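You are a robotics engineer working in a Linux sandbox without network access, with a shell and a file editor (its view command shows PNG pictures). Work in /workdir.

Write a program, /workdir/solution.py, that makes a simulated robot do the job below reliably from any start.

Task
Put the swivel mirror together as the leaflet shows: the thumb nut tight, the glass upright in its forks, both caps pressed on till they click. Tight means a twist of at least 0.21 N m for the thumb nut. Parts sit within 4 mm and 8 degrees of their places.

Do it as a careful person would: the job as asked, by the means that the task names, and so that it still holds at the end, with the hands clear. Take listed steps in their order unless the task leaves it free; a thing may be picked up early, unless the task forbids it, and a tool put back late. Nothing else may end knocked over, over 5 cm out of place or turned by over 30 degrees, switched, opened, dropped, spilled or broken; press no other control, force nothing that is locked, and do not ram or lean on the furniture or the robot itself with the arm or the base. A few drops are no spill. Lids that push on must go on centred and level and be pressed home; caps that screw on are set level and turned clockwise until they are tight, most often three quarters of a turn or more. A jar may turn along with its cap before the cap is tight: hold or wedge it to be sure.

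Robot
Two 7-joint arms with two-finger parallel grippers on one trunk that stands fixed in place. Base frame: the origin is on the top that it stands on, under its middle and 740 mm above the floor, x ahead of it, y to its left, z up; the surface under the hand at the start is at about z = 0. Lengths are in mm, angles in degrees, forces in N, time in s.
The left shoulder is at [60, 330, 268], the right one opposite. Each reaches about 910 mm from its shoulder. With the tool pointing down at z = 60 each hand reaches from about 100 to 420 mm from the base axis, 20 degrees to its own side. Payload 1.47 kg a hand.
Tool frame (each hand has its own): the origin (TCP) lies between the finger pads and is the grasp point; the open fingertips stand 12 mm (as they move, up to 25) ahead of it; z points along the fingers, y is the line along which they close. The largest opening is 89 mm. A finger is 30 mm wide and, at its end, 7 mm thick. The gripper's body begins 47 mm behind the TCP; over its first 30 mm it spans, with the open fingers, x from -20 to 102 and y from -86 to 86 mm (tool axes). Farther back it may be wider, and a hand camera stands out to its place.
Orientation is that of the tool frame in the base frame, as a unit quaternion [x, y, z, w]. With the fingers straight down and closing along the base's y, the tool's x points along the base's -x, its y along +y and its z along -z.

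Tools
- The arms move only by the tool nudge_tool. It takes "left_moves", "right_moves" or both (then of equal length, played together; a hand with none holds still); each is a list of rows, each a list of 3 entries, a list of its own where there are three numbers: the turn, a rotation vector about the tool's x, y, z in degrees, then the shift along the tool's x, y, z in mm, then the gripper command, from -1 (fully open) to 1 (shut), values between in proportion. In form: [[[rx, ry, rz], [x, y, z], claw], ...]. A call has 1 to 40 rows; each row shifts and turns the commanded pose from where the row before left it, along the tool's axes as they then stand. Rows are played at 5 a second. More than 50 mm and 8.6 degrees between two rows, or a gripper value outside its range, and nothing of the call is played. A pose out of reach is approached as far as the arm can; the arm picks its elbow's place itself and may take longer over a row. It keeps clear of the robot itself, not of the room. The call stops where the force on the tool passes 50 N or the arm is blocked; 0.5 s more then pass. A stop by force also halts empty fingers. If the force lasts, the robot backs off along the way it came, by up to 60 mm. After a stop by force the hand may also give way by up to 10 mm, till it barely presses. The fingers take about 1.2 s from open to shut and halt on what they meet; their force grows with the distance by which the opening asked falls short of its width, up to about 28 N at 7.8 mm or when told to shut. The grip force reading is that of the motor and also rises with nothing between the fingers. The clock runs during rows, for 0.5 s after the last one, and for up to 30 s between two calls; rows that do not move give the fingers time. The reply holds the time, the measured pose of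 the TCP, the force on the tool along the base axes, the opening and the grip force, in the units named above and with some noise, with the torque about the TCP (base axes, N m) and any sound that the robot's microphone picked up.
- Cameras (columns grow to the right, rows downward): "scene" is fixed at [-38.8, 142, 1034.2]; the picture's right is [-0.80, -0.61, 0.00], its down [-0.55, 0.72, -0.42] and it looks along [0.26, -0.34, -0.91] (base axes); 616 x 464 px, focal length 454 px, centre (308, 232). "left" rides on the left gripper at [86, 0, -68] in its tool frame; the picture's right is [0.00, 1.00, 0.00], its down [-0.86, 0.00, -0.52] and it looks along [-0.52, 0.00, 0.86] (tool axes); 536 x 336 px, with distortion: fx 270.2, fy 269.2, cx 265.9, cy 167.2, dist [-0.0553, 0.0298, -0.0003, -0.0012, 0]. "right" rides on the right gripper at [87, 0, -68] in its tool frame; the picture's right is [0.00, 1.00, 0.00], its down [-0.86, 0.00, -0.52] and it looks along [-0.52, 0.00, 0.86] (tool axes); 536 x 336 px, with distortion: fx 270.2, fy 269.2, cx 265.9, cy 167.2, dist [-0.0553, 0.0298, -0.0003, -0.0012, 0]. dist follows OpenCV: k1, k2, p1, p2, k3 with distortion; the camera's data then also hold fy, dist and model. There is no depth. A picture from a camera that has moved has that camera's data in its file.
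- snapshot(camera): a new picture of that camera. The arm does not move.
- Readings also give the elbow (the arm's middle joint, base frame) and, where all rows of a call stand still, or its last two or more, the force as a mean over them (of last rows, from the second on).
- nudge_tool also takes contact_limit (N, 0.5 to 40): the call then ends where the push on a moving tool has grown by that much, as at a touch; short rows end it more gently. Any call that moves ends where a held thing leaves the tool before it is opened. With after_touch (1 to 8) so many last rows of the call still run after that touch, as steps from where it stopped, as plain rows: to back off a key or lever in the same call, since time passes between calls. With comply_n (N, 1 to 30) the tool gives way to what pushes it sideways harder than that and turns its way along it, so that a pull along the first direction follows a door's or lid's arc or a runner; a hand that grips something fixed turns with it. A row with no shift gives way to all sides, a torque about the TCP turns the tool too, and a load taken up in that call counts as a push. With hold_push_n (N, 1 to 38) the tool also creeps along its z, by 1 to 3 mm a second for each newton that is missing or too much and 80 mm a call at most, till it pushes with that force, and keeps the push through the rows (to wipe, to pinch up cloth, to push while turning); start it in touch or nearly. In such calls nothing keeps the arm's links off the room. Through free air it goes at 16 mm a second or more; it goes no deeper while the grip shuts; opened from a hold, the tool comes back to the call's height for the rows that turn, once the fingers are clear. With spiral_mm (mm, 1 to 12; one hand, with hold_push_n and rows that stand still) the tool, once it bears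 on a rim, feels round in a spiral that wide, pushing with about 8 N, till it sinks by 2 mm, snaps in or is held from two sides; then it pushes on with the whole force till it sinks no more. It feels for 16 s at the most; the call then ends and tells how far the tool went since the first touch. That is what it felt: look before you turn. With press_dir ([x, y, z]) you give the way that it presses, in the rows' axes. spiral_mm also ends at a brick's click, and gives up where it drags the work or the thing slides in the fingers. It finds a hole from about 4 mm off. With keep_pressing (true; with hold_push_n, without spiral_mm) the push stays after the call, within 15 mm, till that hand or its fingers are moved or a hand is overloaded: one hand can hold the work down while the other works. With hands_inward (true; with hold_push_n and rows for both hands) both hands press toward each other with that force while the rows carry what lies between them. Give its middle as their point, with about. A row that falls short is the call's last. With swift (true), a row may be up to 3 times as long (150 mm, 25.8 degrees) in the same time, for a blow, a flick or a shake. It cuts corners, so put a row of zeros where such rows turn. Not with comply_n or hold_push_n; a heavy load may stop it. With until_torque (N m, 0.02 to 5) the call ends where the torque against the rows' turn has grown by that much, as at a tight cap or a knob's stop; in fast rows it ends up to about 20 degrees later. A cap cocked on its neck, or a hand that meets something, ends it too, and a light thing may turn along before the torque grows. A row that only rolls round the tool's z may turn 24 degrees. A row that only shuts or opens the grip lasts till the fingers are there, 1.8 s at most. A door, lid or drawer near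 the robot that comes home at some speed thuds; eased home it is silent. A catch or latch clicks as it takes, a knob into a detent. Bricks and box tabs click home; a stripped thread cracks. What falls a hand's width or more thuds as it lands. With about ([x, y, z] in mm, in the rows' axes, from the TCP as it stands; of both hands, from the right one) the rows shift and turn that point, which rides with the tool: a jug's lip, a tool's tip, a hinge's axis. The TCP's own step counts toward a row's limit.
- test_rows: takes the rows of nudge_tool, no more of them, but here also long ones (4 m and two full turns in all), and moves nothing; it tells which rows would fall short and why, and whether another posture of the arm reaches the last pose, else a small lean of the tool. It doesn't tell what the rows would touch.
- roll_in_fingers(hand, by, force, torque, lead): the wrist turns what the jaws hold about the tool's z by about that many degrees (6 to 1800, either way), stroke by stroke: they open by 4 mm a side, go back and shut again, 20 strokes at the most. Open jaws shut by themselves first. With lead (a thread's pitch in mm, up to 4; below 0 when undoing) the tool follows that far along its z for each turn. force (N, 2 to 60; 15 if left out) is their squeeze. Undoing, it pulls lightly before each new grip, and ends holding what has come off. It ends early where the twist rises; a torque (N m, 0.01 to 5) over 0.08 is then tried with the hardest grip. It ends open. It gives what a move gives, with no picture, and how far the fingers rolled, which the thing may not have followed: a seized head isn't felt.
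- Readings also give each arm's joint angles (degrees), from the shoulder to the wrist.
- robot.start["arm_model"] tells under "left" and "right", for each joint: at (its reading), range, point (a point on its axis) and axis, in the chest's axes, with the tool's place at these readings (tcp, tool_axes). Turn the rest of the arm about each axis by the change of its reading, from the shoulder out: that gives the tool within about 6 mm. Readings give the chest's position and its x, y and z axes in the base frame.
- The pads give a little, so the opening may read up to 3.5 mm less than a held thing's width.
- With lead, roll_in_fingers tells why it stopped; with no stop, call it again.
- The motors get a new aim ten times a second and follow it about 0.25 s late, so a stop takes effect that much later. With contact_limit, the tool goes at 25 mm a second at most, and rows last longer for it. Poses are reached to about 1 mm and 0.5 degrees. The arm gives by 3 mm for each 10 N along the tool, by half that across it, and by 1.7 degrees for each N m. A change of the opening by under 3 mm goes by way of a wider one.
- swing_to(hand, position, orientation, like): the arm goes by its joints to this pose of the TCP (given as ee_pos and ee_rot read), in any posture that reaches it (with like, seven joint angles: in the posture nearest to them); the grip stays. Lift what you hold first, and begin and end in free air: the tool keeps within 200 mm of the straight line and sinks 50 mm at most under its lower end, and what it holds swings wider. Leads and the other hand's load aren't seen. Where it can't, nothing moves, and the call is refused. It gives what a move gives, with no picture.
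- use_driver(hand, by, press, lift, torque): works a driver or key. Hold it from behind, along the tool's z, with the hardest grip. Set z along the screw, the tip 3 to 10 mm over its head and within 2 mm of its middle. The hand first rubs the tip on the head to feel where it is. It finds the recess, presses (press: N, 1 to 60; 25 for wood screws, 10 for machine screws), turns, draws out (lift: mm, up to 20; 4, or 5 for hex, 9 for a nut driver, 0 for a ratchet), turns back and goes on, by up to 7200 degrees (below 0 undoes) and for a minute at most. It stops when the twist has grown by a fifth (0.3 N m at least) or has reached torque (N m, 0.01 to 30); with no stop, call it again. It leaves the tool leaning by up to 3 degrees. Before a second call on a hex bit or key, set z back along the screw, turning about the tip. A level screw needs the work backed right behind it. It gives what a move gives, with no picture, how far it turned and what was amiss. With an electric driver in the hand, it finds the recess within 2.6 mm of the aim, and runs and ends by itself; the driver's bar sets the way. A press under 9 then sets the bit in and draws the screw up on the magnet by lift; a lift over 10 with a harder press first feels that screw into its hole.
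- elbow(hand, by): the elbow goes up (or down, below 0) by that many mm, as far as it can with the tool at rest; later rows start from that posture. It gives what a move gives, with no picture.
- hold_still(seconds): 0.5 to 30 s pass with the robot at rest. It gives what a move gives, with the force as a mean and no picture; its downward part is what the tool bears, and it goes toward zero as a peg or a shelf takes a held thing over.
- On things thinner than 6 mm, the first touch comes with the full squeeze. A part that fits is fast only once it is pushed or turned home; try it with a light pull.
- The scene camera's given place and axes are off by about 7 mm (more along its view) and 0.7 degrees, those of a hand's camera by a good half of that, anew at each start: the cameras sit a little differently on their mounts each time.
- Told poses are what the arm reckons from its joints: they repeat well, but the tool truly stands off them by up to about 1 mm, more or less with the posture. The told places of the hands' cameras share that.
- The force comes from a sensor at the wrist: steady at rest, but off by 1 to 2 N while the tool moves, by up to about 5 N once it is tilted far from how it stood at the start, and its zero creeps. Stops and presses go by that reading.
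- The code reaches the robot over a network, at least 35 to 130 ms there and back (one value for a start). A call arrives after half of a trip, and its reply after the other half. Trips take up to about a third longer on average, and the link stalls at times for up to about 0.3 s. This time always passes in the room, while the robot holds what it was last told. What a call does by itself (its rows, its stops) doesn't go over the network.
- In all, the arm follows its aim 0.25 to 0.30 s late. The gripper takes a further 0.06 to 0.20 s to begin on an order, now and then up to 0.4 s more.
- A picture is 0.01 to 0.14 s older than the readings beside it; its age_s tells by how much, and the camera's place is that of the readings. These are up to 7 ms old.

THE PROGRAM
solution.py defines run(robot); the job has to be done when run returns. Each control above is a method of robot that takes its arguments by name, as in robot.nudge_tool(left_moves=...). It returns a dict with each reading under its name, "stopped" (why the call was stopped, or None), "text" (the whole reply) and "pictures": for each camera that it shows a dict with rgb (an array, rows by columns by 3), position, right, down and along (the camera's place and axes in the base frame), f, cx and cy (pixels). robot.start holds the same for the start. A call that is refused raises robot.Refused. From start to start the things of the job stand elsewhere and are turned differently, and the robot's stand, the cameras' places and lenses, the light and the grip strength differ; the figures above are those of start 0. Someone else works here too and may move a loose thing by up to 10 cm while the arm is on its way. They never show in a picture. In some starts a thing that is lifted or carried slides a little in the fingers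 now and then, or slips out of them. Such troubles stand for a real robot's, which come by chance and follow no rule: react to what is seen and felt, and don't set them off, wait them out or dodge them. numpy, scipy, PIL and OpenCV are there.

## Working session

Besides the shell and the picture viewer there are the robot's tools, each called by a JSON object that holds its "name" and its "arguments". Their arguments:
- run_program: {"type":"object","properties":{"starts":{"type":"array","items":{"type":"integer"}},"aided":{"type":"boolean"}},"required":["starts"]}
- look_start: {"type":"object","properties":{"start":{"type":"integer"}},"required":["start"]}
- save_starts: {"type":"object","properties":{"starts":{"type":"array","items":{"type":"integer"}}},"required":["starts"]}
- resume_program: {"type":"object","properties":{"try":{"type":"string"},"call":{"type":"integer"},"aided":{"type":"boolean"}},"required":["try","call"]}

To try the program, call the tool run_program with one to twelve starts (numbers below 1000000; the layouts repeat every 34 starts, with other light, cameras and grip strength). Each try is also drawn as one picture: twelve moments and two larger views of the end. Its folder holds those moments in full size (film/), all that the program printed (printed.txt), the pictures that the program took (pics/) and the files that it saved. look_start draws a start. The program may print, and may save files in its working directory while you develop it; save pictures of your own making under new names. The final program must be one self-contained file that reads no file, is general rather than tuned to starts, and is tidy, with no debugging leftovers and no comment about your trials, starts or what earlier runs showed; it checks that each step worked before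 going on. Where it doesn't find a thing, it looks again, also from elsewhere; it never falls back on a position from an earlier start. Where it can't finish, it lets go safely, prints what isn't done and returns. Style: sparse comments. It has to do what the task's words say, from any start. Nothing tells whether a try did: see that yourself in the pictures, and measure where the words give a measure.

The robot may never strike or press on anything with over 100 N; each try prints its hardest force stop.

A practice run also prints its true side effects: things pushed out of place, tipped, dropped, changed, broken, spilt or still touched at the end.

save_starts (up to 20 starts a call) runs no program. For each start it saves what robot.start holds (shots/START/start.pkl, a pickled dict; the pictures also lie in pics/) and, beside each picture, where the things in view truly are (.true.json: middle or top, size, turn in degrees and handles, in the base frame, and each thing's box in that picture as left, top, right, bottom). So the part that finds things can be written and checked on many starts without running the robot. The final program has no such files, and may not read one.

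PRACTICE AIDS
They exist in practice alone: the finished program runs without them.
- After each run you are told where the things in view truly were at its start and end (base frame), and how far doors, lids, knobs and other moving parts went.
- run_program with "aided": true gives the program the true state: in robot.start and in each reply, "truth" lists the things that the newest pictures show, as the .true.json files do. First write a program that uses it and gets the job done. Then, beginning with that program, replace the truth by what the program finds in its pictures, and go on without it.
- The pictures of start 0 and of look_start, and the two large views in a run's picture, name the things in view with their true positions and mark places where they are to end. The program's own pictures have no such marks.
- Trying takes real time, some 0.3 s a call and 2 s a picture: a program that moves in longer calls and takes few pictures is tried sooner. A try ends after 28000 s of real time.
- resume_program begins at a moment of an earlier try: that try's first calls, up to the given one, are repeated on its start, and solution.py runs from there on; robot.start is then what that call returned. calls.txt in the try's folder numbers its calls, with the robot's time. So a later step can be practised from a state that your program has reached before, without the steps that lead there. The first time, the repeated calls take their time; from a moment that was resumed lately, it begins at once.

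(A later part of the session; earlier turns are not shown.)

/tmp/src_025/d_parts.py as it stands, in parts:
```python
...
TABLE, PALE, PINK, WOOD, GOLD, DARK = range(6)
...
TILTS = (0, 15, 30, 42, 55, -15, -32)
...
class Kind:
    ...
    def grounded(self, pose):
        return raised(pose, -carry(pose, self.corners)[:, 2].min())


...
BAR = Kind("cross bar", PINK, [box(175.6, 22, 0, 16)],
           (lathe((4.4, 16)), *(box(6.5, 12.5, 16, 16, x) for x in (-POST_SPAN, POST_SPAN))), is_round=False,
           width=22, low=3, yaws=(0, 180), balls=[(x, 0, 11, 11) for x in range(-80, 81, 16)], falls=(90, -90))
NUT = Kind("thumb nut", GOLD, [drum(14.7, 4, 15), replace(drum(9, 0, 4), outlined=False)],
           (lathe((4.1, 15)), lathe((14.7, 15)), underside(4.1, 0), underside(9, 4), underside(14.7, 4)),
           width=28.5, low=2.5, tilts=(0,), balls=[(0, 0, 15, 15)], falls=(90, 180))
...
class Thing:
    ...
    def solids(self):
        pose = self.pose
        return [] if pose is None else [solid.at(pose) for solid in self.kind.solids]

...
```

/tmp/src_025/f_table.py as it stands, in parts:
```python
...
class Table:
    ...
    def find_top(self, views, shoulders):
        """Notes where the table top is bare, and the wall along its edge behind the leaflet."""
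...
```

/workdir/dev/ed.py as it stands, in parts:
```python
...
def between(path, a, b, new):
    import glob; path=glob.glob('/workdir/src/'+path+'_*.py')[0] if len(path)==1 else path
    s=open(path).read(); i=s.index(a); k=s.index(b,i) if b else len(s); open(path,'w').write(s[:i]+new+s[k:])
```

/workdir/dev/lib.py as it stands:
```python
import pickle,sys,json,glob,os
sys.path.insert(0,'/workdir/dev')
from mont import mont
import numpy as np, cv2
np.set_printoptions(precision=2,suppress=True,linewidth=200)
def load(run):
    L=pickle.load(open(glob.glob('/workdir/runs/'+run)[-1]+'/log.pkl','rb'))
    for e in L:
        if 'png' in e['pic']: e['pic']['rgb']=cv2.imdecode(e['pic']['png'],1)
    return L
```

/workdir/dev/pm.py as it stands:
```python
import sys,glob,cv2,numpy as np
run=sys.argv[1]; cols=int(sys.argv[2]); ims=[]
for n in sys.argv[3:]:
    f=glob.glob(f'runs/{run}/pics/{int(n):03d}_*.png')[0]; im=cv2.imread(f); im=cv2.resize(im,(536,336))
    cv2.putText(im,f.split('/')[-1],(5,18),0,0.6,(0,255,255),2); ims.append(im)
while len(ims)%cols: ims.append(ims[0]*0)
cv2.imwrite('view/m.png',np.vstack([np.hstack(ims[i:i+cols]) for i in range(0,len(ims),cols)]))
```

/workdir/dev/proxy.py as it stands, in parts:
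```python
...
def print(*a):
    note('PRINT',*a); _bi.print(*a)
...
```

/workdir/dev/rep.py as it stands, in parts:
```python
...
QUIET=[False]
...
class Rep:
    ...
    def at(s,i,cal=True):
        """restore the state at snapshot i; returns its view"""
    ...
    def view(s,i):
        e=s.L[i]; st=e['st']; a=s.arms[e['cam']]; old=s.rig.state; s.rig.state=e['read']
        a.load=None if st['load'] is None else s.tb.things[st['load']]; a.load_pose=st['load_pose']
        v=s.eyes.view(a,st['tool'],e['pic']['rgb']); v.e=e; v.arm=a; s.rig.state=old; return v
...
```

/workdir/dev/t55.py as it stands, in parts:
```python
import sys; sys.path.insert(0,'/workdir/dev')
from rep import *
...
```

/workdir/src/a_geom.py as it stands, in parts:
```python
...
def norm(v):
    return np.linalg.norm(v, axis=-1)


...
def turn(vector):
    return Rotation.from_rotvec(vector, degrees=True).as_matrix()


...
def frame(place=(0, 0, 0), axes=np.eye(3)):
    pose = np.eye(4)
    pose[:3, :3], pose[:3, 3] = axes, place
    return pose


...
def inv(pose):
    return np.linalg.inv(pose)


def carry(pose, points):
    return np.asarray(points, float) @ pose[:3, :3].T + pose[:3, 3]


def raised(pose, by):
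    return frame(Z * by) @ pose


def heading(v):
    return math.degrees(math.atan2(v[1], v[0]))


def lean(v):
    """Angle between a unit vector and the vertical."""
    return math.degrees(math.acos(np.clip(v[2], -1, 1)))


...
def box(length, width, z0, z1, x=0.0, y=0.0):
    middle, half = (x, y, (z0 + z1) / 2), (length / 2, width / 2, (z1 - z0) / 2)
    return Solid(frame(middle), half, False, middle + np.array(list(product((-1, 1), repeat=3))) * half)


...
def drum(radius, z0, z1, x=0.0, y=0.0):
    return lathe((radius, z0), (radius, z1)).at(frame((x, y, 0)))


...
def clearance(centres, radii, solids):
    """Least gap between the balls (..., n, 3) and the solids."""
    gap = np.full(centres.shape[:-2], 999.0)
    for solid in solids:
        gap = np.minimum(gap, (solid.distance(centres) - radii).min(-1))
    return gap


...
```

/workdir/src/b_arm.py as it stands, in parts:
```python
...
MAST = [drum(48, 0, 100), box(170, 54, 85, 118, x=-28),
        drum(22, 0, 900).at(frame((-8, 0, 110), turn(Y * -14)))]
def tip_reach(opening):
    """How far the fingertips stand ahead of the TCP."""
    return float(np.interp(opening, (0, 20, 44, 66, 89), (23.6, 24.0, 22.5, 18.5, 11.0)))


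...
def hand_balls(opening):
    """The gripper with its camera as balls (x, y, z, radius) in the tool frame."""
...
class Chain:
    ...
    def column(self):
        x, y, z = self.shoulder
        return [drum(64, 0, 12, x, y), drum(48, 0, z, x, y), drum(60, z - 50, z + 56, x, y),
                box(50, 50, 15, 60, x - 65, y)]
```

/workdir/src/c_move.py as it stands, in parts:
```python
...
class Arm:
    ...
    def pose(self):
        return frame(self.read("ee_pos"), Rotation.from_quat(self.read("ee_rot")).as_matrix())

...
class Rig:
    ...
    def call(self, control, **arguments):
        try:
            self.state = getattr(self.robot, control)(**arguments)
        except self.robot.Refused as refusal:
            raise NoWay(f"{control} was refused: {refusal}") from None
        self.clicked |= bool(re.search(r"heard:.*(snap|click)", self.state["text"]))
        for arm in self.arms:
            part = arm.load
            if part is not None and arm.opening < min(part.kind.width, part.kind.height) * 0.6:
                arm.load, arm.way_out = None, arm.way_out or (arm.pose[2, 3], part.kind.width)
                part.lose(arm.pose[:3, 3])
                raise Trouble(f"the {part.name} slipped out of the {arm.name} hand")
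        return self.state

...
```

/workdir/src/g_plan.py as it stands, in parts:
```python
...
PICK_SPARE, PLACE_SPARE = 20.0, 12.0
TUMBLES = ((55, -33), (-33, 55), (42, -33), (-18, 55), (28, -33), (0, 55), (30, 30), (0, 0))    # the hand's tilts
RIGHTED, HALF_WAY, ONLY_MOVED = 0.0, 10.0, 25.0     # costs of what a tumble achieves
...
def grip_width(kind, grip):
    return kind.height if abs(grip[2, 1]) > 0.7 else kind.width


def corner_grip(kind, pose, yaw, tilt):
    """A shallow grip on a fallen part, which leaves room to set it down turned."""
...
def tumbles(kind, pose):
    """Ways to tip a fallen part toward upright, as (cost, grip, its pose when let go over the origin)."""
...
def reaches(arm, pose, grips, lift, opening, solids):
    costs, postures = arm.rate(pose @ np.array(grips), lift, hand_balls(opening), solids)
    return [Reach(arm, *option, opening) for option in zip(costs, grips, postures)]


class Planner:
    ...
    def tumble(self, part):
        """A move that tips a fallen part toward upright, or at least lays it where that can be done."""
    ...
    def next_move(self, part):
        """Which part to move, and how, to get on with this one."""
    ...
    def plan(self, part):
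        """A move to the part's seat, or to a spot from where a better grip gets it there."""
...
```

View /workdir/view/m.png

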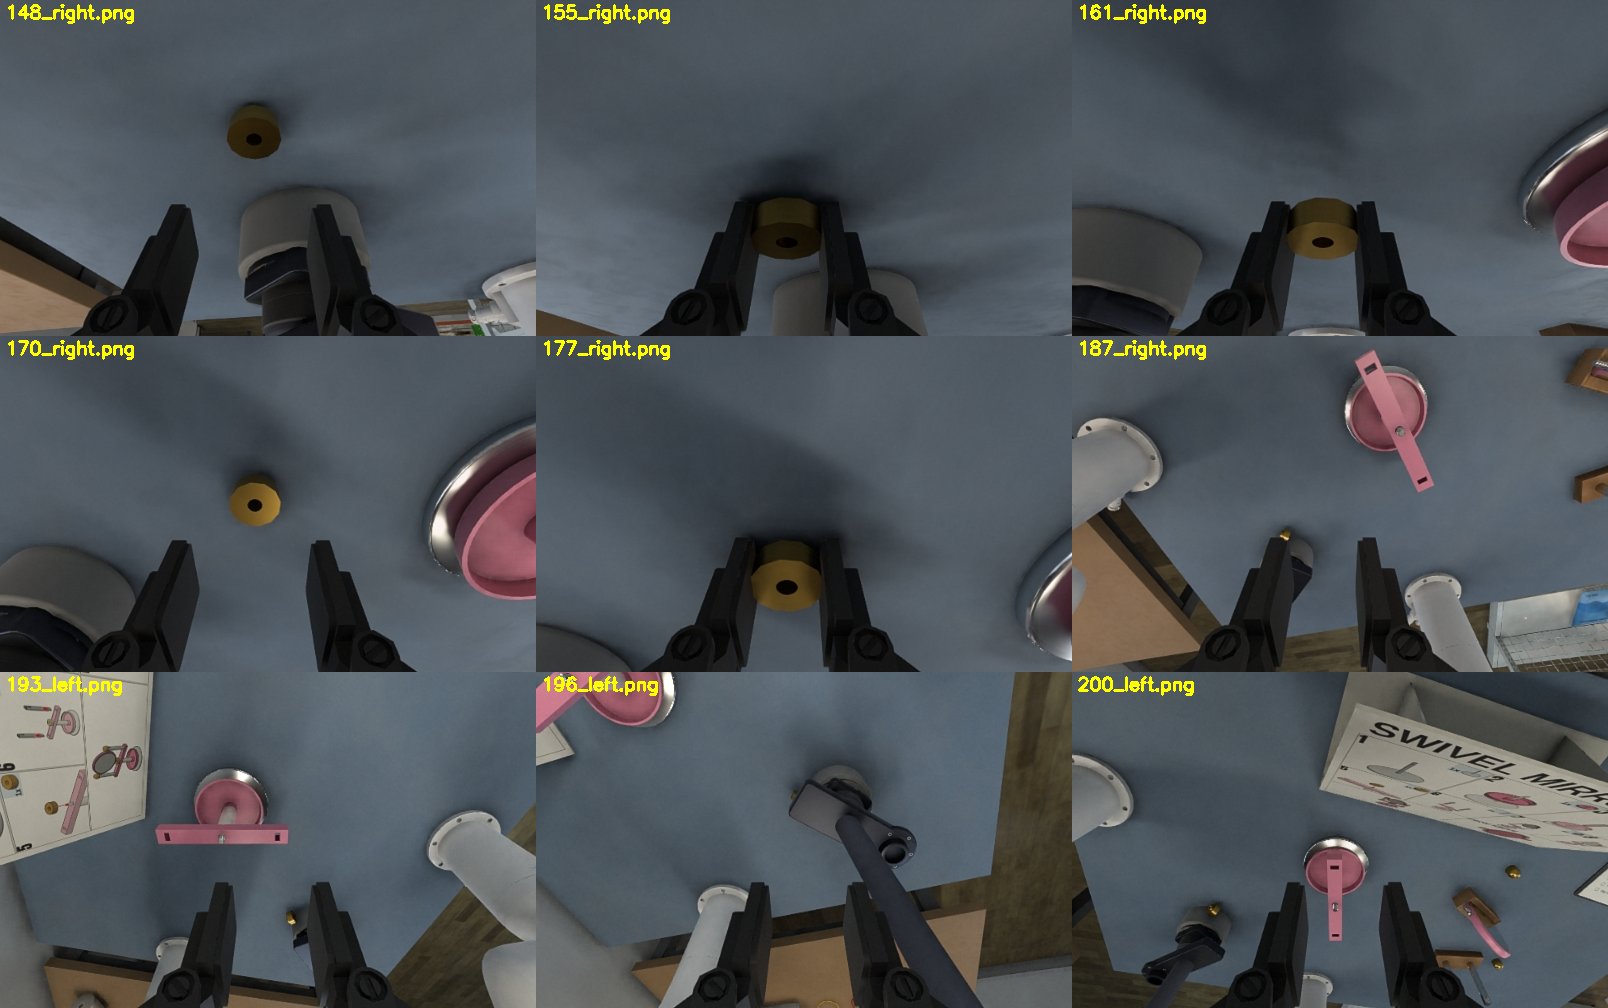

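```bash
cd /workdir; cat > dev/t90.py <<'E'
import sys; sys.path.insert(0,'/workdir/dev')
from rep import *
QUIET[0]=True
r=Rep('029_start215')
i=next(i for i,e in enumerate(r.L) if e and e['st']['things'][r.tb.things.index(r.tb.bar)][0] is not None)
r.at(i); tb=r.tb; pl=r.j.planner
print('foot',tb.foot.pose[:3,3])
for h in range(0,360,30):
    tb.nut.on=None; tb.nut.lost=False
    p=NUT.grounded(frame((0,0,0),turn(Z*h)@turn(X*90)))
    mid=NUT.solids[0].at(p).pose[:3,3]; p=frame((52-mid[0],32-mid[1],0))@p
    tb.nut.local=p
    t=time.time(); plan=pl.tumble(tb.nut)
    best=[]
    for extra,grip,lie in tumbles(NUT,p):
        tbs=hand_balls(grip_width(NUT,grip)+7); g=p@grip
        ends=carry(g,tbs[:,:3])
        c=[ [clearance(ends[None,k:k+1],tbs[k:k+1,3],[m])[0] for k in range(len(tbs))] for m in MAST]
        c=np.array(c); best.append((c.min(),np.unravel_index(c.argmin(),c.shape),round(lean(-g[:3,2])),round(heading(-g[:3,2]))))
    best.sort(key=lambda b:-b[0])
    print(h,round(heading(p[:3,2])),plan.cost,[(round(b[0],1),tuple(map(int,b[1])),*b[2:]) for b in best[:2]],round(time.time()-t,1))
E
OMP_NUM_THREADS=1 python3 dev/t90.py; python3 dev/pm.py 037_start283 3 203 207 213 219 224 229 234 237 240
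```

```text
foot [337.04  -1.43   0.07]
0 -90 inf [(np.float64(-6.6), (0, 6), 30, 0), (np.float64(-14.0), (0, 25), 30, 90)] 0.1
30 -60 inf [(np.float64(-0.9), (2, 39), 30, 30), (np.float64(-19.6), (0, 12), 55, -60)] 0.1
60 -30 inf [(np.float64(-6.0), (0, 25), 30, 60), (np.float64(-13.4), (0, 6), 55, -30)] 0.1
90 0 inf [(np.float64(-7.0), (0, 6), 55, 0), (np.float64(-8.1), (0, 6), 42, 0)] 0.1
120 30 inf [(np.float64(4.3), (0, 6), 55, 30), (np.float64(3.2), (0, 6), 42, 30)] 0.9
150 60 inf [(np.float64(-5.9), (0, 25), 55, 60), (np.float64(-7.0), (0, 25), 42, 60)] 0.1
180 90 inf [(np.float64(-6.6), (0, 6), 30, 0), (np.float64(-13.1), (0, 25), 55, 90)] 0.1
210 120 inf [(np.float64(-0.9), (2, 39), 30, 30), (np.float64(-18.7), (0, 31), 55, 120)] 0.1
240 150 inf [(np.float64(-6.0), (0, 25), 30, 60), (np.float64(-14.0), (0, 34), 0, -180)] 0.1
270 180 inf [(np.float64(-8.5), (0, 25), 30, 90), (np.float64(-8.5), (0, 6), 30, 0)] 0.1
300 -150 inf [(np.float64(-1.2), (2, 39), 30, 30), (np.float64(-25.4), (0, 34), 30, 120)] 0.1
330 -120 inf [(np.float64(-7.5), (0, 25), 30, 60), (np.float64(-9.5), (1, 16), 30, -30)] 0.1
```

View /workdir/view/m.png

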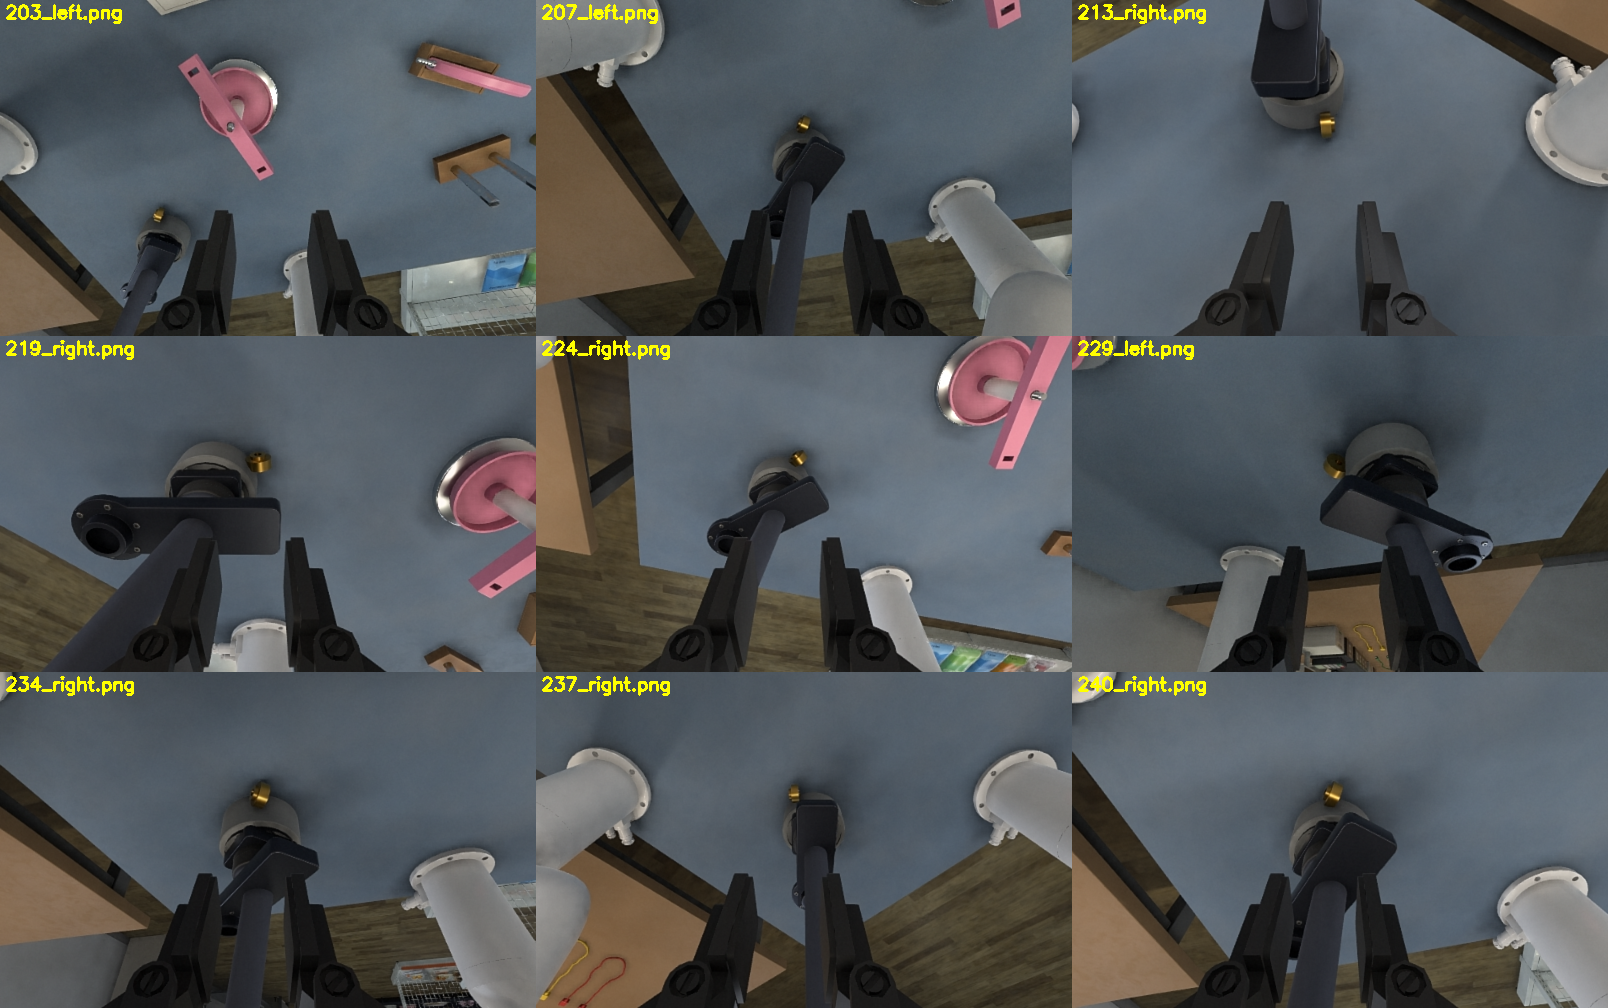

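```bash
cd /workdir; for d in runs/02[0-9]_* runs/03[0-9]_*; do f=$d/printed.txt; [ -f $d/trace.txt ] && f=$d/trace.txt; s=$(grep -ho "the [a-z ]* slipped out" $f $d/printed.txt | sort -u | sed 's/the //; s/ slipped out//' | tr '\n' ','); e=$(grep -hc "The mirror is put" $d/printed.txt); if [ -n "$s" -o "$e" = 0 ]; then echo "$(basename $d) ok=$e slips=$s $(grep -h 'Not done' $d/printed.txt | cut -c1-40)"; fi; done; ls -d runs/02[0-9]_* runs/03[0-9]_* | wc -l
```

```text
020_start125 ok=0 slips= 
021_start125 ok=0 slips= 
022_start125 ok=0 slips= 
023_start135 ok=1 slips=dish, 
023_start139 ok=0 slips=post, Not done: fit the post; fit the glass; s
023_start144 ok=1 slips=dish, 
023_start146 ok=1 slips=dish,thumb nut, 
024_start155 ok=0 slips= Not done: fit the thumb nut; tighten the
025_start159 ok=1 slips=thumb nut, 
025_start160 ok=1 slips=cross bar, 
025_start171 ok=0 slips=cross bar,thumb nut, Not done: fit the thumb nut; tighten the
025_start174 ok=0 slips=cap,dish,thumb nut, Not done: fit the cap; see that the glas
026_start171 ok=1 slips=thumb nut, 
027_start194 ok=1 slips=sleeve, 
027_start197 ok=1 slips=thumb nut, 
027_start199 ok=1 slips=thumb nut, 
027_start201 ok=1 slips=cap,cross bar,dish, 
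028_start205 ok=1 slips=thumb nut, 
028_start206 ok=1 slips=cap, 
028_start210 ok=0 slips= Not done: fit the post; fit the post; fi
028_start212 ok=1 slips=cross bar, 
029_start223 ok=1 slips=cross bar, 
030_start19 ok=0 slips= 
031_start225 ok=1 slips=cross bar, 
032_start264 ok=0 slips= Not done: fit the cap; see that the glas
032_start268 ok=1 slips=cap,cross bar, 
032_start269 ok=1 slips=thumb nut, 
033_start264 ok=0 slips=dish, 
034_start264 ok=0 slips= 
035_start264 ok=0 slips= 
036_start275 ok=1 slips=thumb nut, 
036_start278 ok=1 slips=cross bar, 
036_start279 ok=1 slips=dish, 
036_start281 ok=1 slips=dish, 
037_start283 ok=0 slips=thumb nut, Not done: fit the thumb nut; tighten the
037_start286 ok=1 slips=cap,sleeve, 
037_start289 ok=0 slips= Not done: fit the cap; press the cap til
037_start290 ok=1 slips=thumb nut, 
126
```

```bash
cd /workdir; cat dev/proxy.py; cat dev/build.sh
```

```text
# ---- development logging
import pickle as _pk, time as _tm, traceback as _tb, builtins as _bi, sys as _sys
_LIMIT=720; _LOG=[]; _OUT=open('trace.txt','w'); _T0=_tm.time()
def note(*a):
    _OUT.write(' '.join(np.array2string(x,precision=2,suppress_small=True,max_line_width=200) if isinstance(x,np.ndarray) else f'{x:.2f}' if isinstance(x,float) else str(x) for x in a)+'\n'); _OUT.flush()
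def print(*a):
    note('PRINT',*a); _bi.print(*a)
class _Proxy:
    def __init__(s,r): s._r=r; s.start=r.start; s.Refused=r.Refused; s._n=0; s._last=r.start; s._h='left'
    def __getattr__(s,name):
        def f(**kw):
            s._n+=1
            if s._n>_LIMIT: raise RuntimeError('call limit')
            st=[x.name for x in _tb.extract_stack() if x.name not in('f','call','play','run','<module>','settle','main') and x.name[0]!='_'][-4:]
            try: o=getattr(s._r,name)(**kw)
            except s._r.Refused as e:
                note(f'#{s._n}',name,'REFUSED',e,kw if name=='swing_to' else ''); raise
            if name=='snapshot':
                c=kw['camera']; p=dict(o['pictures'][c]); p['png']=cv2.imencode('.png',p.pop('rgb'))[1]
                _LOG.append(dict(tag=f'#{s._n} '+'/'.join(st[-3:-1]),cam=c,pic=p,read={k:v for k,v in s._last.items() if k not in('pictures','text','truth')},truth=o.get('truth')))
                note(f'#{s._n}','SNAP',len(_LOG),c,'/'.join(st))
            elif name=='test_rows': note(f'#{s._n}','test',o['text'])
            else:
                s._last=o; h=s._h=kw.get('hand') or ('left' if 'left_moves' in kw else 'right' if 'right_moves' in kw else s._h)
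                ex=[l for l in o['text'].split('\n') if not l.startswith(('left_','right_','chest','time')) and 'joints allow' not in l]
                op={k:v for k,v in kw.items() if k not in('hand','left_moves','right_moves','position','orientation','like','seconds')}
                if name=='swing_to': op='dq %.0f q %s'%(np.abs(np.array(kw['like'])-o[h+'_joint angles']).max(),np.round(o[h+'_joint angles']).astype(int).tolist())
                elif 'press_dir' in op: op['press_dir']='..'
                if 'about' in op: op['about']='..'
                note(f'#{s._n}','%.0f/%.0f'%(o['time'],_tm.time()-_T0),name[:5],h[0],'/'.join(st[-3:]),op or '',o[h+'_ee_pos'],'F',o[h+'_force'],'T',o[h+'_wrist_torque'],'op',o[h+'_opening'],o[h+'_finger_force'],('STOP '+o['stopped'].replace('stopped in ','').replace('the force on the tool changed by as much as was asked','touch').split('; the commanded')[0]) if o['stopped'] else '',*[l for l in ex if not o['stopped'] or o['stopped'] not in l])
            return o
        return f
_run=run
def run(robot):
    try: _run(_Proxy(robot))
    except Exception: note(_tb.format_exc()); _bi.print('CRASH',_tb.format_exc()[-600:])
    finally:
        _pk.dump(_LOG,open('log.pkl','wb')); _pk.dump(dict(robot.start),open('start.pkl','wb')); note('real',_tm.time()-_T0); _OUT.close()
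def keep(eyes,arm,axes):
    tb=eyes.table; c=eyes.cameras[arm]
    _LOG[-1]['st']=dict(tool=frame(arm.pose[:3,3],axes),mount=c.mount,told=c.told,tcol=c.table,load=arm.load and tb.things.index(arm.load),load_pose=arm.load_pose,things=[(t.on and tb.things.index(t.on),t.local,t.lost) for t in tb.things])
#!/bin/bash
cd /workdir
if [ "$1" = final ]; then cat src/[a-i]_*.py | grep -v '#D$' > solution.py; else cat src/[a-i]_*.py dev/proxy.py > solution.py; fi
python3 -m py_compile solution.py && wc -l solution.py
```

```bash
cd /workdir; cp -r src dev/src_037; cat > dev/t91.py <<'E'
import sys; sys.path.insert(0,'/workdir/dev')
from rep import *
import collections
QUIET[0]=True
half=int(sys.argv[1]); res=collections.defaultdict(list); T=[]
for run in ['036_start272','036_start273','036_start274','036_start276','036_start277','036_start280','029_start215','029_start216'][half::2]:
    r=Rep(run); tb=r.tb; pl=r.j.planner; rng=np.random.default_rng(int(run[-3:]))
    for name,prev in (('thumb nut',tb.bar),('cap',tb.glass),('sleeve',tb.dish)):
        k=tb.things.index(prev)
        i=next(i for i,e in enumerate(r.L) if e and e['st']['things'][k][0] is not None and tb.things[e['st']['things'][k][0]] in (tb.foot,tb.bar))
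        r.at(i); part=next(p for p in tb.parts if p.name==name); kind=part.kind
        obst=[('mast',[drum(45.5,0,100)])]+[('column',a.chain.column()) for a in r.rig.arms]+[(t.name,t.solids) for t in tb.things if t.on is None and t is not part and t.pose is not None]
        n=0
        while n<6:
            xy=np.array([rng.uniform(150,550),rng.uniform(-450,300)]); h=rng.uniform(0,360)
            p=kind.grounded(frame((0,0,0),turn(Z*h)@turn(X*90))); d=p[:3,0]*rng.choice((-1,1))
            S=np.arange(0,250,0.5); pts=carry(p,kind.corners)[None]+np.r_[xy,0]+S[:,None,None]*d
            c=np.array([clearance(pts,0,s) for _,s in obst]); hit=np.flatnonzero(c.min(0)<0.3)
            if not len(hit) or hit[0]==0: continue
            n+=1; what=obst[c[:,hit[0]].argmin()][0]
            part.on=None; part.local=frame(np.r_[xy,0]+S[hit[0]]*d)@p
            t=time.time(); plan=pl.tumble(part); T.append(time.time()-t)
            res[what].append(plan.pick is not None)
        if name=='cap':
            for n in range(5):
                a=rng.uniform(0,360); f=rng.choice((90,117,180,0))
                p=kind.grounded(frame((0,0,0),turn(Z*rng.uniform(0,360))@turn(X*f))); mid=kind.solids[0].at(p).pose[:3,3]
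                part.local=frame(tb.foot.pose[:3,3]+turn(Z*a)@X*rng.uniform(26,38)+Z*22-mid*(1,1,0))@p
                t=time.time(); plan=pl.next_move(part)[1]; T.append(time.time()-t)
                res['cap in dish'].append(plan.pick is not None)
print({k:f'{sum(v)}/{len(v)}' for k,v in sorted(res.items())},np.mean(T).round(1),np.max(T).round(1))
E
time (OMP_NUM_THREADS=1 python3 dev/t91.py 0 & OMP_NUM_THREADS=1 python3 dev/t91.py 1; wait)
```

```text
{'cap': '0/5', 'cap in dish': '0/20', 'column': '0/8', 'cross bar': '0/6', 'foot': '0/8', 'glass holder': '0/16', 'leaflet': '0/15', 'mast': '0/1', 'post holder': '0/13'} 0.4 2.9
{'cap': '0/1', 'cap in dish': '0/20', 'column': '0/10', 'cross bar': '0/6', 'foot': '0/18', 'glass holder': '0/5', 'leaflet': '0/20', 'mast': '0/3', 'post holder': '0/9'} 0.4 2.8
real	0m47.633s
user	1m27.251s
sys	0m2.834s
```

```bash
cd /workdir; cat src/f_table.py
```

```text
# ---------------------------------------------------------------- finding and measuring

def best_of(pairs):
    return max(pairs, key=lambda pair: pair[0])[1]


def score(kind, pose, views):
    """How well the pictures agree that such a thing stands there on the bare table, 0 to 1."""
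    body = kind.solids[0].at(pose)
    fill, bare, weight = np.array([view.overlap(body, kind.colour) for view in views]).T
    total = weight.sum() + 2
    return fill @ weight / total * min(1.0, bare @ weight / total / 0.35)


def rim_share(pose, views):
    """How much of the upper rim of a glass at that pose looks pink."""
    rim = carry(pose, [(x, 0, 60 + z) for x, z in hoop(58, 48) if z > 0])
    classes = np.concatenate([view.classes_at(rim) for view in views])
    return (classes == PINK).sum() / ((classes >= 0).sum() + 1)


def climb(kind, pose, views):
    """The best scoring pose nearby."""
    best, size = score(kind, pose, views), max(kind.solids[0].half)
    moves = [(X, 0), (-X, 0), (Y, 0), (-Y, 0)]
    if not kind.is_round or lean(pose[:3, 2]) > 45:
        moves += [(0 * X, 80 / size), (0 * X, -80 / size)]
    step = size / 4
    while step > 0.6 + size / 120:
        middle = frame(kind.solids[0].at(pose).pose[:3, 3])
        trials = [middle @ frame(way * step, turn(Z * yaw * step)) @ inv(middle) @ pose for way, yaw in moves]
        scores = [score(kind, trial, views) for trial in trials]
        if max(scores) > best:
            best, pose = max(scores), trials[np.argmax(scores)]
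        else:
            step /= 2
    return best, pose


def guesses(kind, rest, views):
    """Poses that would explain patches of the kind's colour."""
    body = kind.solids[0].at(rest)
    for view in views:
        for blob in view.blobs(kind.colour):
            spots = view.at_height(blob[::len(blob) // 300 + 1], body.pose[2, 3])
            along = np.linalg.eigh(np.cov(spots[:, :2].T))[1][:, 1]
            pose = frame(spots.mean(0), turn(Z * heading(along))) @ frame(-body.pose[:3, 3]) @ rest
            pixels = view.project(kind.solids[0].at(pose).corners).astype(np.float32)
            if 0.2 * len(blob) < cv2.contourArea(cv2.convexHull(pixels)) * 0.4 < 1.8 * len(blob):
                yield pose


def foot_guesses(views):
    """The foot mirrors whatever is round it, so it is found by its rim: each edge votes for a middle."""
    (radius, _, height), borders = FOOT.corners[0], np.arange(-1100, 1101, 4.0)
    votes = 0
    for view in views:
        grey = cv2.GaussianBlur(view.rgb[..., 1], (0, 0), 1)
        edges = cv2.Canny(grey, 12, 24) > 0
        if edges.any():
            pixels = np.argwhere(edges)[:, ::-1]
            slopes = np.stack([cv2.Sobel(grey, cv2.CV_32F, *order, ksize=7)[edges] for order in ((0, 1), (1, 0))], 1)
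            points, nexts = (view.at_height(at, height) for at in (pixels, pixels + unit(slopes) * (1, -1)))
            across = np.cross(unit(nexts - points), Z) * radius
            votes += np.histogram2d(*np.vstack([points + across, points - across]).T[:2], borders)[0]
    votes = cv2.GaussianBlur(votes, (0, 0), 1) - cv2.GaussianBlur(votes, (0, 0), 3)
    for _ in range(7):
        column, row = cv2.minMaxLoc(votes)[3]
        cv2.circle(votes, (column, row), 8, 0, -1)
        yield frame((borders[row] + 2, borders[column] + 2, 0))


def leaflet_guesses(views):
    """The leaflet is where there are small pink patches on paper."""
    spots = []
    for view in views:
        paper = cv2.blur((view.classes == PALE).astype(np.float32), (41, 41))
        middles = [blob.mean(0).astype(int) for blob in view.blobs(PINK)]
        spots += [view.at_height(at, 130)[0] for at in middles if paper[at[1], at[0]] > 0.7]
    for (x, y), yaw in product([(0, 0), *hoop(70, 4)] if spots else [], range(0, 360, 30)):
        yield frame(np.median(spots, 0) + (x, y, -130), turn(Z * yaw))


def matches(kind, poses, views, count):
    """The best few distinct places among the guessed poses, as (score, pose)."""
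    chosen = []
    for first, pose in sorted(((score(kind, pose, views), pose) for pose in poses), key=lambda m: -m[0]):
        if first > 0.2 and len(chosen) < count and all(norm(pose[:3, 3] - p[:3, 3]) > 20 for _, p in chosen):
            chosen.append(climb(kind, pose, views))
    return chosen


FLAT = (5, 5, 0.7, 0, 0, 5)


def align(groups, views, solids, spread=FLAT, pivot=None, reach=6.0, calibrate=False):
    """Moves the first thing of each group till the group's outlines lie on the pictures' edges.

    The spread tells how far it may be off, in mm and degrees about the pivot.
    Returns the share of the outlines that then has an edge.
    """
    cameras = list(dict.fromkeys(view.camera for view in views)) if calibrate else []
    poses, mounts = [group[0].pose for group in groups], [camera.mount for camera in cameras]
    pivots = [frame(pose[:3, 3]) if pivot is None else pivot for pose in poses]
    spreads = np.r_[[*spread] * len(groups) + [4, 4, 4, 0.6, 0.6, 0.6] * len(cameras), 0.3] + 1e-4
    for index, (group, pose) in enumerate(zip(groups, poses)):
        if all(thing.kind.is_round for thing in group) and lean(pose[:3, 2]) < 45:
            spreads[6 * index + 5] = 1e-4
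    values = np.zeros(len(spreads))
    for span in (reach, reach * 0.7, max(reach * 0.4, 2), 1.5, 1.5):
        rows, offsets, weights = [], [], []
        for view in views:
            outlines = [(index, view.outline(shape, solids + [s for thing in group for s in thing.solids]))
                        for index, group in enumerate(groups) for member in group for shape in member.shapes]
            for index, (points, normals) in outlines + [(None, view.finger_outline()) for _ in cameras[:1]]:
                if not len(points):
                    continue
                block = np.zeros((len(points), len(groups) + len(cameras), 6))
                if index is not None:
                    block[:, index] = view.leverage(points, normals, pivots[index] @ frame(values[6 * index:][:3]))
                if calibrate:
                    block[:, len(groups) + cameras.index(view.camera)] = -view.leverage(points, normals, view.pose)
                # The last unknown is by how much blur makes outlines look wider.
                rows.append(np.c_[block.reshape(len(points), -1), np.full(len(points), index is not None)])
                offset, found = view.edges(points, normals, span)
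                offsets.append(offset)
                weights.append(found)
        if sum(map(len, rows)) < 12:
            return 0.0
        rows, offsets, weights = np.vstack(rows), np.concatenate(offsets), np.concatenate(weights)
        step = robust_step(rows, offsets, weights, values, spreads, span / 3)
        values += step
        changes = [twist(v) for v in values[:-1].reshape(-1, 6)]
        for group, pose, about, change in zip(groups, poses, pivots, changes):
            group[0].pose = about @ change @ inv(about) @ pose
        for camera, mount, change in zip(cameras, mounts, changes[len(groups):]):
            camera.mount = mount @ change
    return float(np.mean(weights & (np.abs(offsets - rows @ step) < 1)))


def sightings(kind, height, views, solids):
    """Where such a thing seems to stand upright at that height, as (certainty, pose)."""
    def edge_share(pose):
        return align([[Thing(kind, local=pose)]], views, solids, reach=4)

    def workable(poses):
        return [p for p in poses if norm(p[:3, 3]) < 1100 and clearance(p[None, :3, 3] + Z * 5, 0, solids) > 0]

    if kind is FOOT:
        return [(edge_share(pose) - 0.15, pose) for pose in workable(foot_guesses(views))]
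    if kind is LEAFLET:
        return matches(kind, workable(leaflet_guesses(views)), views, 3)
    found = matches(kind, workable(guesses(kind, frame(Z * height), views)), views, 4 if kind is CAP else 3)
    return [(0.6 * value + 0.4 * edge_share(pose), pose) for value, pose in found]


def floor_under(point, solids):
    """Height of what lies below the point."""
    line = np.linspace(point * (1, 1, 0), point, 200)
    return line[clearance(line[:, None], 0, solids) < 0, 2].max(initial=0)


def fallen_sightings(kind, views, solids):
    """The same for a part that may lie any way up, and lean or lie on other things."""
    def middle_of(pose):
        return kind.solids[0].at(pose).pose[:3, 3]

    def judge(start, spread):
        part = Thing(kind, local=climb(kind, start, views)[1])
        for reach in (10, 4) if kind.colour == PINK else (3, 3):
            share = align([[part]], views, solids, spread, frame(middle_of(part.pose)), reach)
        corners = carry(part.pose, kind.corners)
        leans = norm(part.pose[2, :3] - start[2, :3]) > 0.09
        gap = corners[:, 2].min()
        if leans:
            gap = min(gap, max(clearance(np.vstack(np.linspace(corners, corners.mean(0), 12)), 3, solids), 0))
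        else:
            gap -= floor_under(middle_of(part.pose), solids)
        doubt = 0.04 * (spread is not FLAT) + 0.05 * leans + max(abs(gap) - 1.5, 0) / 15
        return 0.3 * score(kind, part.pose, views) + 0.7 * share - doubt, part.pose

    rests = [kind.grounded(spin(X * angle)) for angle in (0, *kind.falls)]
    poses = [pose for rest in rests for height in range(0, 210, 11)
             for pose in guesses(kind, raised(spin(Z * 90 * kind.is_round) @ rest, height), views)]
    for (_, guess), rest in product(matches(kind, poses, views, 2), rests):
        middle = middle_of(guess)
        for yaw in range(0, 360, 60 if kind.colour == GOLD and abs(rest[2, 2]) < 0.9 else 360):
            pose = frame(middle, turn(Z * (heading(guess[:3, 0]) + yaw))) @ frame(-middle_of(rest)) @ rest
            yield judge(raised(kind.grounded(pose), floor_under(middle, solids)), FLAT)
            yield judge(pose, (5, 5, 5, 7, 7, 7))


class Table:
    """What stands where."""

    def __init__(self, robot_body):
        self.robot_body = robot_body
        self.foot, self.dish, self.sleeve, self.bar, self.nut, self.leaflet = map(
            Thing, (FOOT, DISH, SLEEVE, BAR, NUT, LEAFLET))
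        self.holders = [Thing(POST_HOLDER), Thing(GLASS_HOLDER)]
        self.posts = [Thing(POST, self.holders[0], frame((x, 0, 3))) for x in (-32, 32)]
        self.glass = Thing(GLASS, self.holders[1], frame(Z * 4))
        self.caps = [Thing(CAP), Thing(CAP)]
        self.parts = [self.dish, self.sleeve, self.bar, self.nut, *self.posts, self.glass, *self.caps]
        self.things = [self.foot, *self.holders, self.leaflet, *self.parts]
        self.wall = []
        self.spots = np.zeros((0, 3))

    def solids(self, *skipped):
        return self.wall + [solid for thing in self.things if thing not in skipped for solid in thing.solids]

    def pile(self, base):
        return [base] + [thing for thing in self.things if thing.rests_on(base)]

    def find(self, things, views):
        """Gives those of the things a new pose that the pictures show; the others are lost."""
        def showing(thing):
            covered = thing is self.foot and self.dish.on is thing
            return (DISH, self.dish.local[2, 3]) if covered else (thing.kind, 0)

        found = []
        for kind, height in dict.fromkeys(map(showing, things)):
            for value, pose in sightings(kind, height, views, self.robot_body):
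                if value > 0.45:
                    bonus = rim_share(raised(pose, 4), views) if kind is GLASS_HOLDER else 0.05 * (kind is NUT)
                    found.append((value + bonus, pose, kind, height))
        for thing in things:
            thing.lost = True
        for value, pose, kind, height in sorted(found, key=lambda match: -match[0]):
            thing = next((t for t in things if t.lost and showing(t) == (kind, height)), None)
            others = self.solids(*(t for t in self.things if t.root.lost))
            if thing and clearance(kind.solids[0].at(pose).pose[None, :3, 3], 0, others) > 3:
                if thing is self.foot and thing.pose is not None:
                    pose = frame(pose[:3, 3], thing.pose[:3, :3])
                thing.pose, thing.lost = raised(pose, -height), False
                note('found', thing.name, value, 'next', max([v for v, p, k, _ in found if (k is kind) != (norm((p - pose)[:3, 3]) < 20)] or [0]), pose[:3, 3], heading(pose[:3, 0]))  #D

    def find_again(self, thing, views):
        if thing not in self.parts:
            self.find([thing], views)
            return
        thing.lost = True
        known = [other for other in self.things if not other.root.lost]
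        alike = [solid for other in known if other.kind.colour == thing.kind.colour or other is self.leaflet
                 for solid in other.solids]
        views = [view.without(thing.kind.colour, alike + self.wall + self.robot_body) for view in views]
        solids = [solid for other in known for solid in other.solids] + self.robot_body
        found = [match for match in fallen_sightings(thing.kind, views, solids) if match[0] > 0.58]
        if found:
            thing.pose = best_of(found)
            thing.level, thing.lost = thing.pose[2, 3], False
            note('found again', thing.name, thing.solids[0].pose[:3, 3], *[f'{v:.2f}/{lean(p[:3, 2]):.0f}' for v, p in sorted(found, key=lambda m: -m[0])[:6]])  #D

    @staticmethod
    def best_turn(thing, pivot, axis, points, views):
        """The pose, turned about the pivot's axis, in which the most of a pink thing's points look pink."""
        poses = [pivot @ spin(axis * angle) @ inv(pivot) @ thing.pose for angle in range(-90, 90)]
        classes = np.hstack([view.classes_at(np.vstack([carry(pose, points) for pose in poses])).reshape(180, -1)
                             for view in views])
        votes = 2 * (classes == PINK).sum(1) - (classes >= 0).sum(1)
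        return poses[np.argmax(sum(np.roll(votes, by) for by in range(-3, 4)))]

    def find_top(self, views, shoulders):
        """Notes where the table top is bare, and the wall along its edge behind the leaflet."""
        grid = np.stack(np.meshgrid(np.arange(-300, 1000, 10.0), np.arange(-1000, 1000, 10.0), [0.0]), -1)[:, :, 0]
        classes = np.array([view.classes_at(grid.reshape(-1, 3)) for view in views])
        votes, voters = (m.sum(0).reshape(grid.shape[:2]) for m in (classes == TABLE, classes >= 0))
        self.spots = grid[cv2.erode(np.uint8(votes * 2 > voters), np.ones((15, 15)), borderValue=0) > 0]
        top = grid[cv2.morphologyEx(np.uint8(votes > 0), cv2.MORPH_OPEN, np.ones((9, 9))) > 0]
        if self.leaflet.pose is not None and len(top):
            yaw = heading(self.leaflet.pose[:3, 1])
            yaw += wrap(cv2.minAreaRect(top[:, :2].astype(np.float32))[2] - yaw, 90)
            way = turn(Z * yaw) @ X
            back = (carry(self.leaflet.pose, LEAFLET.corners) @ way).max()
            self.wall = [wall(yaw, max(back + 10, (shoulders @ way).max() + ELBOW_ROOM))]
```

```bash
cd /workdir; cat >> dev/rep.py <<'E'
def top(r):
    r.at(9); r.tb.find_top([r.view(i) for i in range(1,9)],np.array([a.chain.shoulder for a in r.rig.arms]))
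E
sed -i 's/r=Rep(run); /r=Rep(run); top(r); /' dev/t91.py; sed -i "s/^r=Rep('029_start215')/r=Rep('029_start215'); top(r)/" dev/t90.py
time (OMP_NUM_THREADS=1 python3 dev/t91.py 0 & OMP_NUM_THREADS=1 python3 dev/t91.py 1; wait); OMP_NUM_THREADS=1 python3 dev/t90.py | cut -c1-30
```

```text
{'cap': '3/5', 'cap in dish': '0/20', 'column': '0/8', 'cross bar': '4/6', 'foot': '3/8', 'glass holder': '1/16', 'leaflet': '2/15', 'mast': '0/1', 'post holder': '10/13'} 0.6 6.4
{'cap': '1/1', 'cap in dish': '0/20', 'column': '0/10', 'cross bar': '5/6', 'foot': '6/18', 'glass holder': '1/5', 'leaflet': '10/20', 'mast': '0/3', 'post holder': '3/9'} 0.7 5.3
foot [337.04  -1.43   0.07]
0 -90 inf [(np.float64(-6.6), 
30 -60 inf [(np.float64(-0.9),
60 -30 inf [(np.float64(-6.0),
90 0 inf [(np.float64(-7.0), (
120 30 inf [(np.float64(4.3), 
150 60 inf [(np.float64(-5.9),
180 90 inf [(np.float64(-6.6),
210 120 inf [(np.float64(-0.9)
240 150 inf [(np.float64(-6.0)
270 180 inf [(np.float64(-8.5)
300 -150 inf [(np.float64(-1.2
330 -120 inf [(np.float64(-7.5
real	1m10.536s
user	2m14.407s
sys	0m2.972s
```

```bash
cd /workdir; cat dev/ed.py; cat > /tmp/e1.py <<'E'
import sys; sys.path.insert(0,'/workdir/dev')
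from ed import *
between('g','def tumbles(kind, pose):','def reaches(arm',
'''def let_go_pose(kind, axes, grip):
    """The part's pose over the origin when it, or a fingertip, meets the table."""
    lie, width = frame(axes=axes) @ inv(kind.solids[0].pose), grip_width(kind, grip)
    tips = box(30, width + PLACE_SPARE + 14, 0, tip_reach(width)).at(lie @ grip).corners
    return raised(lie, -min(carry(lie, kind.corners)[:, 2].min(), tips[:, 2].min() - 1))


def tumbles(kind, pose):
    """Ways to tip a fallen part toward upright, as (cost, grip, its pose when let go)."""
    flipped = lean(pose[:3, 2]) > 150
    if kind is BAR:
        grips = [corner_grip(kind, pose, heading(pose[:3, 0]) + yaw, tilt) for yaw in (0, 180) for tilt in TILTS]
        ways = [(grip, X * roll) for grip in grips for roll in (-54, 0, 54)]
    else:
        yaws = heading(pose[:3, 2]) + np.arange(0, 360, 30 if flipped else 90)
        grips = [(corner_grip(kind, pose, yaw, first), last - first) for yaw in yaws for first, last in TUMBLES]
        ways = [(grip, grip[:3, 1] * by) for grip, by in grips]
    for grip, turned in ways:
        lie = let_go_pose(kind, pose[:3, :3] @ turn(turned), grip)
        askew = lean(lie[:3, 2] if 180 in kind.falls else np.abs(lie[:3, 2]))
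        if askew < 0.8 * heading((kind.height, kind.width)):
            yield RIGHTED + askew / 6, grip, lie
        elif flipped and askew < 110:
            yield HALF_WAY + abs(askew - 90) / 3, grip, lie
        elif not turned.any():
            yield ONLY_MOVED, grip, lie


def nips(kind, pose):
    """The same for moving a part that lies against something, by a grip that keeps to its near side."""
    for yaw, tilt in product(range(0, 360, 30) if kind.colour == GOLD else range(0, 360, 90), TILTS):
        corner = corner_grip(kind, pose, heading(pose[:3, 2]) + yaw, tilt)
        for shift in (X * -9, X * 9) if abs(tilt) < 20 else (Z * 0, Z * -3, Z * -6):
            grip = corner @ frame(shift)
            yield ONLY_MOVED + norm(shift) + 5 * bool(yaw % 90), grip, let_go_pose(kind, pose[:3, :3], grip)


''')
E
python3 /tmp/e1.py; grep -n "def reaches" -B6 -A4 src/g_plan.py
```

```text
def sub(path, old, new, count=1):
    import glob; path=glob.glob('/workdir/src/'+path+'_*.py')[0] if len(path)==1 else path
    s=open(path).read(); assert old in s, (path, old); open(path,'w').write(s.replace(old,new,count))
def between(path, a, b, new):
    import glob; path=glob.glob('/workdir/src/'+path+'_*.py')[0] if len(path)==1 else path
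    s=open(path).read(); i=s.index(a); k=s.index(b,i) if b else len(s); open(path,'w').write(s[:i]+new+s[k:])
115-        corner = corner_grip(kind, pose, heading(pose[:3, 2]) + yaw, tilt)
116-        for shift in (X * -9, X * 9) if abs(tilt) < 20 else (Z * 0, Z * -3, Z * -6):
117-            grip = corner @ frame(shift)
118-            yield ONLY_MOVED + norm(shift) + 5 * bool(yaw % 90), grip, let_go_pose(kind, pose[:3, :3], grip)
119-
120-
121:def reaches(arm, pose, grips, lift, opening, solids):
122-    costs, postures = arm.rate(pose @ np.array(grips), lift, hand_balls(opening), solids)
123-    return [Reach(arm, *option, opening) for option in zip(costs, grips, postures)]
124-
125-
```

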